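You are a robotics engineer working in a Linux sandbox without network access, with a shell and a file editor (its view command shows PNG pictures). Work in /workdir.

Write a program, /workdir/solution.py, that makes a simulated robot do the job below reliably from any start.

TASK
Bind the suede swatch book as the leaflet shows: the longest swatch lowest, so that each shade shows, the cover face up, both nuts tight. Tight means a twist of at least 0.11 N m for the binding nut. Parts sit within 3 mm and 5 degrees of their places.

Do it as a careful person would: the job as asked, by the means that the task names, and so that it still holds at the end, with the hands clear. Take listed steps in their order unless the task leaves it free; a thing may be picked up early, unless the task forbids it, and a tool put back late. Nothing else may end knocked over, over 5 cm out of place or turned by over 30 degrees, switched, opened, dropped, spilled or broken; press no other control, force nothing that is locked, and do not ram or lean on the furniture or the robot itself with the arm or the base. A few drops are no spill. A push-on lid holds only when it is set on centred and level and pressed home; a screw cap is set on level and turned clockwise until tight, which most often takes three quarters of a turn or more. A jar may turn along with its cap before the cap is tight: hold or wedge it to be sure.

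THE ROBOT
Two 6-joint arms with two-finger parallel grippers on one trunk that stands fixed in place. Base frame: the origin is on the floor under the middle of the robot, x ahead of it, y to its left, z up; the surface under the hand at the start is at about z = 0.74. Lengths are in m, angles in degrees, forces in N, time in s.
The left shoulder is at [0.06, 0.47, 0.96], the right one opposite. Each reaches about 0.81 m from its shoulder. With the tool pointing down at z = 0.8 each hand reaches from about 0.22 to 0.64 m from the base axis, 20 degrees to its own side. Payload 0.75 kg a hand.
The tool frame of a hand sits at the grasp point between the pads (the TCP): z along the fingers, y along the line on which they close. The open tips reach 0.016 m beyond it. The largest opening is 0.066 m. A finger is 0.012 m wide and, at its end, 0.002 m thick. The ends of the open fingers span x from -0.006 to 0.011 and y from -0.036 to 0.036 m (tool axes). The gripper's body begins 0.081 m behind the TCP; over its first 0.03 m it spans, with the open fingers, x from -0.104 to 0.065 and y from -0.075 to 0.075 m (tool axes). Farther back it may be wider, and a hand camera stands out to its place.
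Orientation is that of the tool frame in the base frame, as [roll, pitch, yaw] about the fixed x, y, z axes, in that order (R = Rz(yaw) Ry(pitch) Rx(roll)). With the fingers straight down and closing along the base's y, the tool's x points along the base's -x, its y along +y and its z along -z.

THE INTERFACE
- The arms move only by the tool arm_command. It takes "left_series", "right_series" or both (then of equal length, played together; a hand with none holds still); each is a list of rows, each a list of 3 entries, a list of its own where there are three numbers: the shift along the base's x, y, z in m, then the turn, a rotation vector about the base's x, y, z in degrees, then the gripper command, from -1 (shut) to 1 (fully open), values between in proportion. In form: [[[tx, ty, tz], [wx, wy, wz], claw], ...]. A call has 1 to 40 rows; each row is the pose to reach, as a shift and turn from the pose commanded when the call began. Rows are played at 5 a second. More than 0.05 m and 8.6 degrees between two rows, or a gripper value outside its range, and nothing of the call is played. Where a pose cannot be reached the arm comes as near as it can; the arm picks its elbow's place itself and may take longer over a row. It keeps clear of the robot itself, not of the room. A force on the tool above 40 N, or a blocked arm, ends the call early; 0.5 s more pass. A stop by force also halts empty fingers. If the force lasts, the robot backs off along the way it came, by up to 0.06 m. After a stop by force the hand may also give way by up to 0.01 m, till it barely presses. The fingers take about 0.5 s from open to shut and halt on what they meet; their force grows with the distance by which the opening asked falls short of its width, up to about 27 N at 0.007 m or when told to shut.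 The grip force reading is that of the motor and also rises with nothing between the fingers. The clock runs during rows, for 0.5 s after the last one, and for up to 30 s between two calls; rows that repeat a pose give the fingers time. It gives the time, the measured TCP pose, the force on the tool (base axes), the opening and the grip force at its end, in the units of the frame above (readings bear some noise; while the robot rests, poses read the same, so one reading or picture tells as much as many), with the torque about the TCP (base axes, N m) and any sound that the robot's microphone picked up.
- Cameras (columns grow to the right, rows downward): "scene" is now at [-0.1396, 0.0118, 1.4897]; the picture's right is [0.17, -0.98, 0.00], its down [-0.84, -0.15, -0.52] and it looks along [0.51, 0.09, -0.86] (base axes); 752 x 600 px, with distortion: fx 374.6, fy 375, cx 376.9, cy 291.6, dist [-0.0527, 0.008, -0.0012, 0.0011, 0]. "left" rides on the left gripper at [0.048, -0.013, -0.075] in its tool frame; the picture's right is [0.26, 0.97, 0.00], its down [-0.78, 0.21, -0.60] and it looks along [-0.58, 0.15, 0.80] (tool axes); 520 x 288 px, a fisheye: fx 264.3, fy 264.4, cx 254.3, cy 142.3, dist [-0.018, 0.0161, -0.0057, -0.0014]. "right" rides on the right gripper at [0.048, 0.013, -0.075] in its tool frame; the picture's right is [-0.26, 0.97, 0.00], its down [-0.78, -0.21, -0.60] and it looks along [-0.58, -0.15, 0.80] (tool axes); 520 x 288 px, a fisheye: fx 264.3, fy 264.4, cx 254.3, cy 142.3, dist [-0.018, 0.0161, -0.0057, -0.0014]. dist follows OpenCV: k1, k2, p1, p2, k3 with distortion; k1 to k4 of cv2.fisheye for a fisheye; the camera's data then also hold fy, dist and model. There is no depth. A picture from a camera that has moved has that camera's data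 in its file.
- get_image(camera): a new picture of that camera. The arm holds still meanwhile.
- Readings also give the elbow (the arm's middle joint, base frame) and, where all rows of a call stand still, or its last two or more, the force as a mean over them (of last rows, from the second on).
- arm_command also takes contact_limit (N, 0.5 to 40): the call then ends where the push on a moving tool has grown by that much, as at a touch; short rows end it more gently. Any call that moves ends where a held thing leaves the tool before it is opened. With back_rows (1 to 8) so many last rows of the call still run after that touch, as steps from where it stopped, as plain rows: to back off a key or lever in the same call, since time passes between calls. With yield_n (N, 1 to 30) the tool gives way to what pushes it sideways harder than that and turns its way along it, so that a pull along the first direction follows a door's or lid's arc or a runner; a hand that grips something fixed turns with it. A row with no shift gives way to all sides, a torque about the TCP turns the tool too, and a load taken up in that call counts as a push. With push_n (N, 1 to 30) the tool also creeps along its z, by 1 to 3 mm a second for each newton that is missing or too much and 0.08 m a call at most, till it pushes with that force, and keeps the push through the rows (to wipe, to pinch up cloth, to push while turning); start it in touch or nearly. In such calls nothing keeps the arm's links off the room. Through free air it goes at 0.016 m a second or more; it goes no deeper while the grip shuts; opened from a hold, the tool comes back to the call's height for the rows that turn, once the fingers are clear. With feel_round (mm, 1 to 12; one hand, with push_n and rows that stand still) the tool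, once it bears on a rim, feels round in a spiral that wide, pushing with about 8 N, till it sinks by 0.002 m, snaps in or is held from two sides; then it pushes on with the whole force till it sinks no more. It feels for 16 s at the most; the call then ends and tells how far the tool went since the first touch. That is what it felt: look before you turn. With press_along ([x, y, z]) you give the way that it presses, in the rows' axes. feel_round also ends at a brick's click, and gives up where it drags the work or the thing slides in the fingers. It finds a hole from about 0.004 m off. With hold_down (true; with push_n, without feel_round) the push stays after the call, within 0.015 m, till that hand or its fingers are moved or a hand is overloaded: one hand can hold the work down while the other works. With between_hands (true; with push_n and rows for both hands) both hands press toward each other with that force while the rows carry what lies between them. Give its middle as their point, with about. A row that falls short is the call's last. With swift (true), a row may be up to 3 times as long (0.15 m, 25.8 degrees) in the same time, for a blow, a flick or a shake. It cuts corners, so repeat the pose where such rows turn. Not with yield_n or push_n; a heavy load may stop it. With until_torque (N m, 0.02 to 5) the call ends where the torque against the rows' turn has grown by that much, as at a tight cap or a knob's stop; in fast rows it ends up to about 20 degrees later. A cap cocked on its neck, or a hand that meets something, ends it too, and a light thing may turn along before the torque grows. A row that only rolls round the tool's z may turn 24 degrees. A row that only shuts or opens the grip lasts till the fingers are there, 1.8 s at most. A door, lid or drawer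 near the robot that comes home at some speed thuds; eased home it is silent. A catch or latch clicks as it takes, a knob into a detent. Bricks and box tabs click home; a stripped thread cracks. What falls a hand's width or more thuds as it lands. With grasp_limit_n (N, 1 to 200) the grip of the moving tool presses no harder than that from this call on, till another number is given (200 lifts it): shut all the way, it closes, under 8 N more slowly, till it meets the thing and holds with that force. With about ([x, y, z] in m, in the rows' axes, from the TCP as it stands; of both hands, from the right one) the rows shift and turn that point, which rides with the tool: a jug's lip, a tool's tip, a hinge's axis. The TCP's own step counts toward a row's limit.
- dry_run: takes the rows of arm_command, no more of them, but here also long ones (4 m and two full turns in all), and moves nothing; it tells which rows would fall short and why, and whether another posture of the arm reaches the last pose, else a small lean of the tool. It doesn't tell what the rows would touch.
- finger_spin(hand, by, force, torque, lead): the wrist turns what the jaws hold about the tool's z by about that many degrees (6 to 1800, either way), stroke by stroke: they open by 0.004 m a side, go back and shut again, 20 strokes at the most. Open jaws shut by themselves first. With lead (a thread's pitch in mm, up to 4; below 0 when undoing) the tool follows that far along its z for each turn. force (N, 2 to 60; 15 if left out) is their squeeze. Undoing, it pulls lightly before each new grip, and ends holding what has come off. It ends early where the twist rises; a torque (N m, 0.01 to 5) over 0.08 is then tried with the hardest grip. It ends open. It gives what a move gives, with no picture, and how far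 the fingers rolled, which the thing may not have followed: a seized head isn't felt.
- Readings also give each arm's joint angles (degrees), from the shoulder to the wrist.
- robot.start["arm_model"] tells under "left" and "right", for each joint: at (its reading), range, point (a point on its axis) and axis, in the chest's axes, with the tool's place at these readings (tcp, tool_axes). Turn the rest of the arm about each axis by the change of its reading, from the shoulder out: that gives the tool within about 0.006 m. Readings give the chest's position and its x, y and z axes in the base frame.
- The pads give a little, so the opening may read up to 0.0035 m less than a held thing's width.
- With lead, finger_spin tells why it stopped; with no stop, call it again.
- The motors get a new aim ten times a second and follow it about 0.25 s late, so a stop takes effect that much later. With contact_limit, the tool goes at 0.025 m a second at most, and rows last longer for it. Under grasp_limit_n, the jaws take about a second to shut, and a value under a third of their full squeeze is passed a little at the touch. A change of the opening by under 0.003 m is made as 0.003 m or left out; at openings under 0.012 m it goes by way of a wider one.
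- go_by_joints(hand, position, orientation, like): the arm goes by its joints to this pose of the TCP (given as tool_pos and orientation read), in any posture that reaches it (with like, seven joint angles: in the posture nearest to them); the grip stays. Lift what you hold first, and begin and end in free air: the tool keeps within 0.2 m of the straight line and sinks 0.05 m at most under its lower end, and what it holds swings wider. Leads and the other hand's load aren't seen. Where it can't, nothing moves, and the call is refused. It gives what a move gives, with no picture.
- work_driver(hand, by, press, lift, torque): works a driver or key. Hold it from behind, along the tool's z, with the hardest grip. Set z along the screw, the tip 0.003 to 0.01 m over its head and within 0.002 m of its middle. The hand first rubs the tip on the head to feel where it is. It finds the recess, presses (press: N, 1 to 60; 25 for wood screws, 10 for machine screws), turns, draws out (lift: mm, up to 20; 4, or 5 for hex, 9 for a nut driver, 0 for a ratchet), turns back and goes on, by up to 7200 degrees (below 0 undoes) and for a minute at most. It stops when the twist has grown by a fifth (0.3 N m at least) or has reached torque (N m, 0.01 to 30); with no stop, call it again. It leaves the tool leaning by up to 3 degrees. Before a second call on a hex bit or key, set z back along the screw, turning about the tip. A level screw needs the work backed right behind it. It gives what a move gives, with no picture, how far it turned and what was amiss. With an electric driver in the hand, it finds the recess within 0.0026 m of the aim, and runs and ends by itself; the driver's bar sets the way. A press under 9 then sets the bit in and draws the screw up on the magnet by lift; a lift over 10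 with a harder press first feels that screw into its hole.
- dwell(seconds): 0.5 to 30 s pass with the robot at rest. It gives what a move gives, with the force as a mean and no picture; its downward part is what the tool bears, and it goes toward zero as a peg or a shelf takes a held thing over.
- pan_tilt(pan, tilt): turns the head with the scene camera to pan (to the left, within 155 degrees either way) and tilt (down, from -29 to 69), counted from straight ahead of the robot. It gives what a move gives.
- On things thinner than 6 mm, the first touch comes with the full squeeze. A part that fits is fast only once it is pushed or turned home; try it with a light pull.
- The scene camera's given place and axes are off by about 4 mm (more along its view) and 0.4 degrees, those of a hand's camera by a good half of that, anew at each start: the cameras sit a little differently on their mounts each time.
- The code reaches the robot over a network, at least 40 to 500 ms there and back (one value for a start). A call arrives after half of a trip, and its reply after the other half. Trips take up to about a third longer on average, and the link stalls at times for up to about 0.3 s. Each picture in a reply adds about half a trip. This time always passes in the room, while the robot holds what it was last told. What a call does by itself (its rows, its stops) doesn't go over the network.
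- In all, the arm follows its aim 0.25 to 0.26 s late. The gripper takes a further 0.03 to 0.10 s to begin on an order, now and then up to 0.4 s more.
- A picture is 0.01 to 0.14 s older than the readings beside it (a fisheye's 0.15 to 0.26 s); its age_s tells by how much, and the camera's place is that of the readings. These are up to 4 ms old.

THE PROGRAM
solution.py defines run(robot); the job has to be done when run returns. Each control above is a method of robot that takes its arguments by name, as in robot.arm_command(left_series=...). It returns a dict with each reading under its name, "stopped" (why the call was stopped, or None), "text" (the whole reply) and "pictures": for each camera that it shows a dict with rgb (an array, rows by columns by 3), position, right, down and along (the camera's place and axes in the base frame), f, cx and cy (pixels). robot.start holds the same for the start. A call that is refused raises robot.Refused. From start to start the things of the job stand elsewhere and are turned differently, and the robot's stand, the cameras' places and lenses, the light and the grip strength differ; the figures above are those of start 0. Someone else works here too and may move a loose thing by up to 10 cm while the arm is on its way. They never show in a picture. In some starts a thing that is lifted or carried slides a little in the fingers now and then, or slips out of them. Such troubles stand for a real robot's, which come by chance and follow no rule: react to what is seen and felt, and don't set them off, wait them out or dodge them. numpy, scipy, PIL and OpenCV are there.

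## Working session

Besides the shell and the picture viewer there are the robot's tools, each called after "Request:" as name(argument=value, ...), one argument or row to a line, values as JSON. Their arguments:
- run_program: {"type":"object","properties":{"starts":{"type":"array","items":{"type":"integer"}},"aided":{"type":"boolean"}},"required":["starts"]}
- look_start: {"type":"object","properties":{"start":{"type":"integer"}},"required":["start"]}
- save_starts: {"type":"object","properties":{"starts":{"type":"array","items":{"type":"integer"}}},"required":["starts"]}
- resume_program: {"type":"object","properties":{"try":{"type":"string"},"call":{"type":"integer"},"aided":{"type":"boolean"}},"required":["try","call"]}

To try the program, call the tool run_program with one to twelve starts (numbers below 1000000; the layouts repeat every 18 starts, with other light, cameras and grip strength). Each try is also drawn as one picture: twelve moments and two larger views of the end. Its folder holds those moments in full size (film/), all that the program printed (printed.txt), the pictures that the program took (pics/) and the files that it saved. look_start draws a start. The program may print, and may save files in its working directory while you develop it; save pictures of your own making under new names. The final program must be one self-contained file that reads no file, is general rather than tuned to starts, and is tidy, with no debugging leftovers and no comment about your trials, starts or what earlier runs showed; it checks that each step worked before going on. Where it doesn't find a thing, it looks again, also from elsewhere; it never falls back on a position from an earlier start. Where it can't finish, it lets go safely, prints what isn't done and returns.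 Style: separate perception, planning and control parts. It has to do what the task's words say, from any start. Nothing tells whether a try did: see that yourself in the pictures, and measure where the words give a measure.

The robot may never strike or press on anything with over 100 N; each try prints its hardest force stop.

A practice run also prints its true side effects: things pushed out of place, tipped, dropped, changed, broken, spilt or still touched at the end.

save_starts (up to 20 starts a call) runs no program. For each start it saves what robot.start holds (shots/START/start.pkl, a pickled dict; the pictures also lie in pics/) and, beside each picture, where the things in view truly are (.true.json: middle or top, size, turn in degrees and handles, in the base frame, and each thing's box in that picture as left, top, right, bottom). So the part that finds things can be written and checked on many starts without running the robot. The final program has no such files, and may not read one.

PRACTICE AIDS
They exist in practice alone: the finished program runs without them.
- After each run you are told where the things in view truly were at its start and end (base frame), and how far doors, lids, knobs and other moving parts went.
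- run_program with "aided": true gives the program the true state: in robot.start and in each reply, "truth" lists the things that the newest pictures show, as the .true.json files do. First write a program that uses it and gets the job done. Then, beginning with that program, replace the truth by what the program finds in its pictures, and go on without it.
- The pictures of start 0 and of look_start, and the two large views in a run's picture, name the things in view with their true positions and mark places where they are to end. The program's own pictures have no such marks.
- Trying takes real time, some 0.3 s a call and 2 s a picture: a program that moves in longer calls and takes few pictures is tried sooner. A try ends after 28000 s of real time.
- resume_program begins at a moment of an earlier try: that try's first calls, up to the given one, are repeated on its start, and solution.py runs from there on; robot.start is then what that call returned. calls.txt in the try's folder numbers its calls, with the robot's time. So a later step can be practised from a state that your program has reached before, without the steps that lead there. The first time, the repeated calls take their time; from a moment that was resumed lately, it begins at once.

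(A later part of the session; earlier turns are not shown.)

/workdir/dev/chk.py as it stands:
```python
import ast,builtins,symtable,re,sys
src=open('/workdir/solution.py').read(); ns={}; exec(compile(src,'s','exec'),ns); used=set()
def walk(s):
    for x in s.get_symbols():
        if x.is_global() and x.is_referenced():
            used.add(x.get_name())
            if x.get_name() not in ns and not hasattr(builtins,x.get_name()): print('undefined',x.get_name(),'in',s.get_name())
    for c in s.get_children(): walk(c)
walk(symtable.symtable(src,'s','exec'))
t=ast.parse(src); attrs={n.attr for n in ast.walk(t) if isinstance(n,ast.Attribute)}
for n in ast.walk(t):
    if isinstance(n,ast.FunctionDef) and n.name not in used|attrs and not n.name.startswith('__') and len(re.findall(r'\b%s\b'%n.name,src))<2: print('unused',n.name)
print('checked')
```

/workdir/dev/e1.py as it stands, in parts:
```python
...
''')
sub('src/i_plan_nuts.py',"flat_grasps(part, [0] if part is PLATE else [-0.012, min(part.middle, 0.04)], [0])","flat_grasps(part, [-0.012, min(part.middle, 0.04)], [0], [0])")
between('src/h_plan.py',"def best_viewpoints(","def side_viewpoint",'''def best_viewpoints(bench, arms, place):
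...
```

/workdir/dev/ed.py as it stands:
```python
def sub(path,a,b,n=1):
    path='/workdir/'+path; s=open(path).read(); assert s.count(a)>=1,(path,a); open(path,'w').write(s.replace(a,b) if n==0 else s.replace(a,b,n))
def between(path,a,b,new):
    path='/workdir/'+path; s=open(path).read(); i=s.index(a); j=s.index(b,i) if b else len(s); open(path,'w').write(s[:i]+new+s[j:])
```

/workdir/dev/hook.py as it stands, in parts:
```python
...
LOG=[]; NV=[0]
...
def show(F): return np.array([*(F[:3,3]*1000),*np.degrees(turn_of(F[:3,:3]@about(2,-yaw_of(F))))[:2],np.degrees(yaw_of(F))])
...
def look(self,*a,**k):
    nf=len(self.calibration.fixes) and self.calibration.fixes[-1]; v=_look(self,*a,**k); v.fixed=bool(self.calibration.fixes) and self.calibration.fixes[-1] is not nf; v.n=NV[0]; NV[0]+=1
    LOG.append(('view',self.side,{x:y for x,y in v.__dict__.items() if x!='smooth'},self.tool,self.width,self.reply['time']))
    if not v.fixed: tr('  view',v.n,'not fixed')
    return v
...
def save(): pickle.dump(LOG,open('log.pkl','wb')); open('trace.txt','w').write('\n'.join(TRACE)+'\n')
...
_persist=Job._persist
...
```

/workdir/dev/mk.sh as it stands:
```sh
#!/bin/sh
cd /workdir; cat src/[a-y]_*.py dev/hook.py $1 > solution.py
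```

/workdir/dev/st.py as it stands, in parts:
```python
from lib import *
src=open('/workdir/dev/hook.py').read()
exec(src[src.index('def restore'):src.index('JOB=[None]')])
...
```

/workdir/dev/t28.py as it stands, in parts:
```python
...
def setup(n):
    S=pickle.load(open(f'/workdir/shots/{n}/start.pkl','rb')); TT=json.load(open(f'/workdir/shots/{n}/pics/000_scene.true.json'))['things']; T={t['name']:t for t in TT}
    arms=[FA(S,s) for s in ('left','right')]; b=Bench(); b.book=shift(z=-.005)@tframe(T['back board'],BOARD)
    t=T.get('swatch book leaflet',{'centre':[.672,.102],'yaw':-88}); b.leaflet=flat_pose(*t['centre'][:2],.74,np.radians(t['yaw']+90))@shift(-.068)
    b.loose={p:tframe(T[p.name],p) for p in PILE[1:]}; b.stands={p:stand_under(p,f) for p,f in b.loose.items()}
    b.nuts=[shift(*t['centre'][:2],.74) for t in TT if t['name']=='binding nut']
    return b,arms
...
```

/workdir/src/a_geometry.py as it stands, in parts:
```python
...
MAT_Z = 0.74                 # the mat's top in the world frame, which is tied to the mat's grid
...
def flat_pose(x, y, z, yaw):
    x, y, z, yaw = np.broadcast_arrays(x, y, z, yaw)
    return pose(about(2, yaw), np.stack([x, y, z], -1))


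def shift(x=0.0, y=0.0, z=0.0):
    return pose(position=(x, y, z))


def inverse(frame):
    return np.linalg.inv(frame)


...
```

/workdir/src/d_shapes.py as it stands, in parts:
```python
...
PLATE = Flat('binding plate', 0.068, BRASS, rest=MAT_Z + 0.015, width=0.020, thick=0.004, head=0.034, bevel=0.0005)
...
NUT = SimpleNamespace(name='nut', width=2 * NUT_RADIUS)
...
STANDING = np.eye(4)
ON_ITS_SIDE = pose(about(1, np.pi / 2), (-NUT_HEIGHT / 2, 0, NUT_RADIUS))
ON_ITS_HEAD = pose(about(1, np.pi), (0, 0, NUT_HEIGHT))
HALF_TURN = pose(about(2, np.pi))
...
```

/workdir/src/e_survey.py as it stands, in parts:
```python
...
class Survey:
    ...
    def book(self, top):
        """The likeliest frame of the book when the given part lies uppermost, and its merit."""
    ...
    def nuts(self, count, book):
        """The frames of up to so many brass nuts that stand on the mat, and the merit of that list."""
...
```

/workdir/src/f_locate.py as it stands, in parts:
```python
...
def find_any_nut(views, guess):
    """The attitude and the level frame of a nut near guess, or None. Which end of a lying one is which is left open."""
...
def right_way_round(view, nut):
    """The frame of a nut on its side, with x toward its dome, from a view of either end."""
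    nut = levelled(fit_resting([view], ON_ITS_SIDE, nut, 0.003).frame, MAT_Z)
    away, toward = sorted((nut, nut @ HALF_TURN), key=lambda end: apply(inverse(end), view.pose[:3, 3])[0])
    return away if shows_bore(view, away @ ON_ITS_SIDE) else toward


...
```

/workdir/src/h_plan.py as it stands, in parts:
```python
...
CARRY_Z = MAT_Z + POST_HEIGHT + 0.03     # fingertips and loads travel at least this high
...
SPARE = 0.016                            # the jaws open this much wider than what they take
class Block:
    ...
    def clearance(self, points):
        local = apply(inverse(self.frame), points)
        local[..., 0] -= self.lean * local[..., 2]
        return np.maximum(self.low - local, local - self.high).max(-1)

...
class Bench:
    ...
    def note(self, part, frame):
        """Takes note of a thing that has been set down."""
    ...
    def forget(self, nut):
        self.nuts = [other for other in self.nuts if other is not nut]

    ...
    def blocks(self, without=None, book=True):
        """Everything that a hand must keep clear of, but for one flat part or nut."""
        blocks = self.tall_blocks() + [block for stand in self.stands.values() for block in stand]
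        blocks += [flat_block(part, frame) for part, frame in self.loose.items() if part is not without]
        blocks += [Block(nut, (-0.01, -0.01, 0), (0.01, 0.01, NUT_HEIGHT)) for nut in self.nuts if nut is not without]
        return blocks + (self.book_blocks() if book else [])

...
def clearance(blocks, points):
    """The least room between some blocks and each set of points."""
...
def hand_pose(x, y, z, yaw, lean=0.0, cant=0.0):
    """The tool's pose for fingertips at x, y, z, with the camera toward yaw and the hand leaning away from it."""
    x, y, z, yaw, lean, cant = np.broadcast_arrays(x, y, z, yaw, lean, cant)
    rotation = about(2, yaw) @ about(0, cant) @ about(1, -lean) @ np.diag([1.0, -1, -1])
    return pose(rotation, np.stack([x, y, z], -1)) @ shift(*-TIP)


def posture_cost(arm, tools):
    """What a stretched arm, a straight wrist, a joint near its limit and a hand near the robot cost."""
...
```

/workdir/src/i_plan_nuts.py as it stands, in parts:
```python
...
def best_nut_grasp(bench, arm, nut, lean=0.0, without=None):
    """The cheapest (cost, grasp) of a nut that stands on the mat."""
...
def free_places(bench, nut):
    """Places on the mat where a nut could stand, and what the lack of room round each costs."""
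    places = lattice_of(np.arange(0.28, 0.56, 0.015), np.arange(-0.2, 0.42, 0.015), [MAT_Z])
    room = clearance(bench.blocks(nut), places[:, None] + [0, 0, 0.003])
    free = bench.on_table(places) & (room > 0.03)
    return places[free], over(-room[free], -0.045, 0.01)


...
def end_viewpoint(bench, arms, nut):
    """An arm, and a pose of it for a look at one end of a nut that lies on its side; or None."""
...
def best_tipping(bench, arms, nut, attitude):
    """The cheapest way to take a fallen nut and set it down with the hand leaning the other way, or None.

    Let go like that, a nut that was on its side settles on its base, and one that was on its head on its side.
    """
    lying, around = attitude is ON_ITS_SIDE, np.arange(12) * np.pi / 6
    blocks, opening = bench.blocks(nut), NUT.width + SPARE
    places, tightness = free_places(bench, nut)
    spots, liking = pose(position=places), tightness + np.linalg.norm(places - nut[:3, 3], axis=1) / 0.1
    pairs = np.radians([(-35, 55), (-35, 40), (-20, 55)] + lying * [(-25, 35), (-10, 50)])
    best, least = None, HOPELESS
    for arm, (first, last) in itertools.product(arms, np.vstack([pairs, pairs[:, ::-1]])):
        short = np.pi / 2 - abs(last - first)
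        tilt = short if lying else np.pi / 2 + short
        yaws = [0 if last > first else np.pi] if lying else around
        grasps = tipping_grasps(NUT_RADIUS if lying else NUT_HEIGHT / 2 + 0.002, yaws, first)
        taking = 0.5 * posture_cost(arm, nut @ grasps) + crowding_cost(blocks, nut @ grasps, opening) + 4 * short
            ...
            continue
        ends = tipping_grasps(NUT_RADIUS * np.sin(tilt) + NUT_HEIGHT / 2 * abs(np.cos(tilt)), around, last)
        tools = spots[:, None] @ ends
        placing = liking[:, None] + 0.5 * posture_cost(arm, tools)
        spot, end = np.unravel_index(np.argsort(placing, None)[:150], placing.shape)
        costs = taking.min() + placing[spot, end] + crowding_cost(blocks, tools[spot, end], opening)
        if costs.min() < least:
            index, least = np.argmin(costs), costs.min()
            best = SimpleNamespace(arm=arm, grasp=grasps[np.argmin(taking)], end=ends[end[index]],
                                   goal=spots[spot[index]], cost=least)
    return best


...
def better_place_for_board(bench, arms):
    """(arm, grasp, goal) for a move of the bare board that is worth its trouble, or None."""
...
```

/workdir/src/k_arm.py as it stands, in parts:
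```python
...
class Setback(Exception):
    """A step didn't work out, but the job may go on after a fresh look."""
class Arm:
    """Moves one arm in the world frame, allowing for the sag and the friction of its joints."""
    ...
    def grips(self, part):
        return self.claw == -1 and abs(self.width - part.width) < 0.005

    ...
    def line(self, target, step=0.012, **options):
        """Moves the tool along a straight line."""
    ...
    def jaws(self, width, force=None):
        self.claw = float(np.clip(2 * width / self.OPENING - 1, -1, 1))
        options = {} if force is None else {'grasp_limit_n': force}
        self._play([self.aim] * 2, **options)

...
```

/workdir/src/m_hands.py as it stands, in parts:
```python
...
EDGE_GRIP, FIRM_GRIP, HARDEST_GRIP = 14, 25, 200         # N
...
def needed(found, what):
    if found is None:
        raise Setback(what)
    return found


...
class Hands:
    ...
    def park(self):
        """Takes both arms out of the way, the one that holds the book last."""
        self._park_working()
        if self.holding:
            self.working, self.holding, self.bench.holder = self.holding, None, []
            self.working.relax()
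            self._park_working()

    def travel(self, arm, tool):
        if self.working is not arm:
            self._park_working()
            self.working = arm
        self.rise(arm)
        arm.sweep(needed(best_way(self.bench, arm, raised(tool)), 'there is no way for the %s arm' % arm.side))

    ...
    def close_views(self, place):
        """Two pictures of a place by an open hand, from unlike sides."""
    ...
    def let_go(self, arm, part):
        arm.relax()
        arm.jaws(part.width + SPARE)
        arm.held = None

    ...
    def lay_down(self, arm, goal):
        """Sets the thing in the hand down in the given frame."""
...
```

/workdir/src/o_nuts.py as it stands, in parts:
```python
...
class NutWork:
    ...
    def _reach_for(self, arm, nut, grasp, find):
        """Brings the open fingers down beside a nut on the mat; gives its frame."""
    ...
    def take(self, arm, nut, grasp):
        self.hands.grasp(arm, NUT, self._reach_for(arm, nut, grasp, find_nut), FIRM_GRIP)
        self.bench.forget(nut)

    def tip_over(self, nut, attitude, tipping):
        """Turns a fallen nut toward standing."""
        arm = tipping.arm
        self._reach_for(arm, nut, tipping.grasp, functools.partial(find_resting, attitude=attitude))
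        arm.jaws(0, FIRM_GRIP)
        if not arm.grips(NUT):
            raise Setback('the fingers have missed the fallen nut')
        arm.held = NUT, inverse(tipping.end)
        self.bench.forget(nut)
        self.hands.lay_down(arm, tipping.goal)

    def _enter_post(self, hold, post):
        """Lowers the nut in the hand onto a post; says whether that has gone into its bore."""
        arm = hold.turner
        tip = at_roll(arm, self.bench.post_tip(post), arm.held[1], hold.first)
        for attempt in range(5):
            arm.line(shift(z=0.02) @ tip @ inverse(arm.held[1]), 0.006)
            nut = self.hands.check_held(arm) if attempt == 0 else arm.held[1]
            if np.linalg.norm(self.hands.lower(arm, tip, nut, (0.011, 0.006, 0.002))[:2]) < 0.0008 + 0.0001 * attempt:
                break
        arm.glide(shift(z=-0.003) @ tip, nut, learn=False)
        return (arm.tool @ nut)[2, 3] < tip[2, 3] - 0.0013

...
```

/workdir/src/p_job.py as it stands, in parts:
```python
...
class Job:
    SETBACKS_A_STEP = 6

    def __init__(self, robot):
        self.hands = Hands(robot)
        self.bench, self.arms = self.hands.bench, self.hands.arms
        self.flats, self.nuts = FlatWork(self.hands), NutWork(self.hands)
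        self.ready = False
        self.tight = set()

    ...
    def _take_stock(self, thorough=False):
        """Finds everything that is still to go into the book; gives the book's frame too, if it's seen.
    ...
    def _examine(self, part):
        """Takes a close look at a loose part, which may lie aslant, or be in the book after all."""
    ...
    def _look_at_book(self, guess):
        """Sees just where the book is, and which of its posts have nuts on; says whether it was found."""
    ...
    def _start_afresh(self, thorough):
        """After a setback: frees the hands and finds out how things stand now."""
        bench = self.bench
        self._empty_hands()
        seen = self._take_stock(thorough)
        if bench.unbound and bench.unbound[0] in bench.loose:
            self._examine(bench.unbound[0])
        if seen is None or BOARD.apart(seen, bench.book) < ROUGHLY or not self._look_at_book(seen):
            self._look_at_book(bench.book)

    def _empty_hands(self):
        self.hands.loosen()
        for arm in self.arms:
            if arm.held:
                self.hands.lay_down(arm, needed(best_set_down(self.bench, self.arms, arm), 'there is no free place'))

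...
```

```bash
cd /workdir/dev && cat > /tmp/e2.py <<'EOF'
import sys; sys.path.insert(0,'/workdir/dev')
from ed import *
between('src/o_nuts.py','    def tip_over(self','    def _enter_post','''    def _examine(self, guess):
        """The attitude and the level frame of a nut near guess on the mat, or None."""
        found = find_any_nut(self.hands.close_views(guess[:3, 3]), guess)
        viewpoint = found and found[0] is ON_ITS_SIDE and end_viewpoint(self.bench, self.hands.arms, found[1])
        if not viewpoint:
            return found
        arm, tool = viewpoint
        arm.jaws(Arm.OPENING)
        self.hands.travel(arm, tool)
        return ON_ITS_SIDE, right_way_round(arm.look(), found[1])

    def _tip_over(self, attitude, tipping):
        arm = tipping.arm
        self._reach_for(arm, tipping.nut, tipping.grasp, functools.partial(find_resting, attitude=attitude))
        arm.jaws(0, FIRM_GRIP)
        if not arm.grips(NUT):
            raise Setback('the fingers have missed the fallen nut')
        arm.held = NUT, inverse(tipping.end)
        self.hands.lay_down(arm, tipping.goal)

    def stand_up(self, nut):
        """Takes a close look at a nut on the mat and, if it has fallen, tips it over until it stands."""
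        bench, arms = self.bench, self.hands.arms
        for _ in range(6):
            attitude, frame = self._examine(nut) or (STANDING, nut)
            bench.forget(nut)
            if attitude is STANDING:
                bench.note(NUT, frame)
                return
            tipping = (best_tipping(bench, arms, frame, attitude)
                       or best_tipping(bench, arms, frame @ HALF_TURN, attitude))      # the long way round
            self._tip_over(attitude, needed(tipping, 'a fallen nut is out of reach'))
            nut = bench.nuts[-1]
        raise Setback('a fallen nut does not stand up')

''')
sub('src/i_plan_nuts.py','''    blocks, opening = bench.blocks(nut), NUT.width + SPARE
    places, tightness = free_places(bench, nut)
    spots, liking''','''    blocks, opening = bench.blocks(), NUT.width + SPARE
    places, tightness = free_places(bench, None)
    spots, liking''')
sub('src/i_plan_nuts.py','''            best = SimpleNamespace(arm=arm, grasp=grasps[np.argmin(taking)], end=ends[end[index]],
                                   goal=spots[spot[index]], cost=least)''','''            best = SimpleNamespace(arm=arm, nut=nut, grasp=grasps[np.argmin(taking)], end=ends[end[index]],
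                                   goal=spots[spot[index]])''')
sub('src/p_job.py','''            self._look_at_book(bench.book)

''','''            self._look_at_book(bench.book)
        if not bench.unbound:
            del bench.nuts[len(bench.bare_posts):]
            for nut in list(bench.nuts):
                self.nuts.stand_up(nut)

''')
sub('src/p_job.py','SETBACKS_A_STEP = 6','SETBACKS_A_STEP = 8')
EOF
python /tmp/e2.py; cat > t71.py <<'EOF'
from t28 import *
rng=np.random.default_rng(0); tot=np.zeros(4)
for n in range(0,18):
    b,arms=setup(n); out='%2d'%n
    m=better_place_for_board(b,arms)
    if m: b.book=m[2]@shift(z=-.005)
    b.loose={}; b.top=PLATE; start=b.nuts[0]; b.nuts=b.nuts[1:]
    for k in range(6):
        for _ in range(100):
            s=rng.random(); p=start[:3,3]*s+b.book[:3,3]*(1-s)+[*rng.normal(size=2)*.025,0]
            if clearance(b.blocks(),p[None,None]+[0,0,.003])[0]>.011: break
        nut=flat_pose(*p,rng.random()*2*np.pi)
        a=best_tipping(b,arms,nut,ON_ITS_SIDE); c=a or best_tipping(b,arms,nut@HALF_TURN,ON_ITS_SIDE); h=best_tipping(b,arms,nut,ON_ITS_HEAD)
        out+=' | (%3d,%4d) r%2d %s%s%s'%(*p[:2]*1000,clearance(b.blocks(),p[None,None]+[0,0,.003])[0]*1000,'S' if a else 'r' if c else '-','H' if h else '-','v' if end_viewpoint(b,arms,nut) else '-'); tot+=[1,bool(a),bool(c),bool(h)]
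    print(out)
print(tot)
EOF
time python t71.py; grep -n "HOPELESS =" ../src/*.py
```

```text
 0 | (346, 193) r50 SHv | (358, 231) r45 SHv | (319, 150) r24 SHv | (343, 173) r31 SHv | (340, 215) r50 SHv | (387,  86) r13 SHv
 1 | (332, -85) r22 SHv | (330, -92) r24 SHv | (337, -70) r17 SHv | (318, -29) r36 SHv | (322, -97) r32 SHv | (341, -58) r14 SHv
 2 | (393, 118) r14 SHv | (422, 141) r38 SHv | (453, 171) r50 SHv | (421, 151) r34 SHv | (406, 128) r24 SHv | (405, 138) r22 SHv
 3 | (421,  96) r17 SHv | (409, 151) r11 SHv | (390, 352) r19 SHv | (377, 396) r50 SHv | (397, 346) r14 SHv | (411, 375) r42 SHv
 4 | (432, 123) r31 SHv | (386,  87) r33 SHv | (399, 103) r41 SHv | (391, 104) r32 SHv | (404, 108) r45 SHv | (402, 125) r29 SHv
 5 | (368, 231) r50 SHv | (362, 200) r50 SHv | (352, 193) r50 SHv | (317, 122) r50 SHv | (348, 150) r30 SHv | (366, 189) r43 SHv
 6 | (529, 134) r24 rHv | (354, 167) r50 SHv | (493, 151) r15 SHv | (442, 155) r26 SHv | (468, 204) r17 SHv | (614, 301) r14 SHv
 7 | (475, 108) r34 SHv | (434, 147) r50 SHv | (423,  94) r50 SHv | (401,  94) r48 SHv | (406,  85) r50 SHv | (477, 148) r32 SHv
 8 | (466, 220) r39 SHv | (385, 151) r45 SHv | (372, 158) r32 SHv | (351, 166) r29 SHv | (400, 142) r50 SHv | (387, 151) r47 SHv
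 9 | (431, 139) r48 SHv | (527,  65) r11 SHv | (463, 136) r19 SHv | (481, 145) r11 rHv | (505, 151) r19 SHv | (439,  91) r38 SHv
10 | (484,  17) r30 rHv | (403,  61) r21 rHv | (421,  97) r25 SHv | (649,-149) r50 -H- | (659,-157) r50 rH- | (503,   8) r37 rHv
11 | (369,  44) r27 SHv | (283,  54) r12 SHv | (378,  92) r24 SHv | (412,  57) r50 SHv | (377,  78) r26 SHv | (384,  35) r45 SHv
12 | (429,  67) r32 SHv | (411,  80) r12 SHv | (392, -56) r29 SHv | (442,  29) r50 SHv | (443,  17) r50 rHv | (337,  67) r11 SHv
13 | (407, 236) r14 SHv | (403, 237) r18 SHv | (392, 208) r21 SHv | (403, 223) r14 SHv | (387, 200) r23 SHv | (399, 195) r11 SHv
14 | (394, 139) r20 SHv | (400, 150) r24 SHv | (398, 182) r45 SHv | (406, 143) r31 SHv | (401, 144) r26 SHv | (387, 198) r50 SHv
15 | (567, 341) r25 SHv | (480, 268) r50 SHv | (522, 249) r50 SHv | (430, 200) r30 SHv | (428, 197) r26 SHv | (434, 265) r50 SHv
16 | (441, 169) r28 SHv | (416, 120) r34 SHv | (434, 129) r46 SHv | (437, 195) r26 SHv | (449, 175) r19 SHv | (412, 145) r25 SHv
17 | (333, 117) r24 SHv | (369, 164) r23 SHv | (367, 177) r35 SHv | (344, 121) r15 SHv | (392, 151) r16 SHv | (372, 160) r20 SHv
[ 108.00  100.00  107.00  108.00]
../src/h_plan.py:9:HOPELESS = 60.0                          # a plan that costs more isn't tried
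real	2m17.156s
user	2m14.397s
sys	0m1.685s
```

```bash
cd /workdir && cat > dev/x19.py <<'EOF'
def nut_truth(reply): return [(np.round(np.array(t['centre'])*1000).astype(int).tolist(),t.get('tilt'),t['yaw']) for t in reply.get('truth') or [] if t['name']=='binding nut']
NAME=lambda a:'up' if a is STANDING else 'side' if a is ON_ITS_SIDE else 'head'
_ex=NutWork._examine
def _examine(self,guess):
    n=NV[0]; r=_ex(self,guess); LOG.append(('ex',n,NV[0],guess,r and (NAME(r[0]),r[1]),nut_truth(self.hands.working.reply)))
    print('   examine',r and (NAME(r[0]),show(r[1])[[0,1,5]]),nut_truth(self.hands.working.reply)); return r
NutWork._examine=_examine
def run(robot):
    try:
        job=Job(robot); H,b,N=job.hands,job.bench,job.nuts; job._persist(job._get_ready)
        rng=np.random.default_rng(int(b.book[0,3]*1e5))
        def drop():
            nut=b.nuts[rng.integers(len(b.nuts))]
            for lean in np.radians([0,15,30,-20,-40]):
                c,g,arm=min(((*best_nut_grasp(b,a,nut,lean),a) for a in job.arms),key=lambda o:o[0])
                if c<20: break
            N.take(arm,nut,g)
            places,tight=free_places(b,None)
            for _ in range(300):
                k=np.argmin(tight+3*rng.random(len(tight))); tool=hand_pose(*places[k,:2],CARRY_Z,rng.random()*6.28,np.radians(rng.uniform(-35,55)))
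                if posture_cost(arm,tool)<6: break
            H.travel(arm,tool); arm.line(shift(z=MAT_Z+rng.uniform(.03,.06)-CARRY_Z)@tool,.006); print('drop at',places[k,:2]*1000,'lean %.0f'%np.degrees(np.arcsin(tool[2,0]))); H.let_go(arm,NUT)
        def recover():
            job._empty_hands(); job._take_stock(); print('  stock',[n[:2,3]*1000 for n in b.nuts])
            if len(b.nuts)<2: raise Setback('nut missing')
            for nut in list(b.nuts): N.stand_up(nut)
        for k in range(4):
            try: drop()
            except Setback as e: print('drop setback',e)
            for j in range(3):
                try: recover(); break
                except Setback as e: print('  SETBACK',e)
        H.park()
    except Exception: print(traceback.format_exc()[-600:])
    save()
EOF
dev/mk.sh dev/x19.py && python dev/chk.py; awk 'length>120' src/*.py
```

```text
unused sg
unused restore
checked
```

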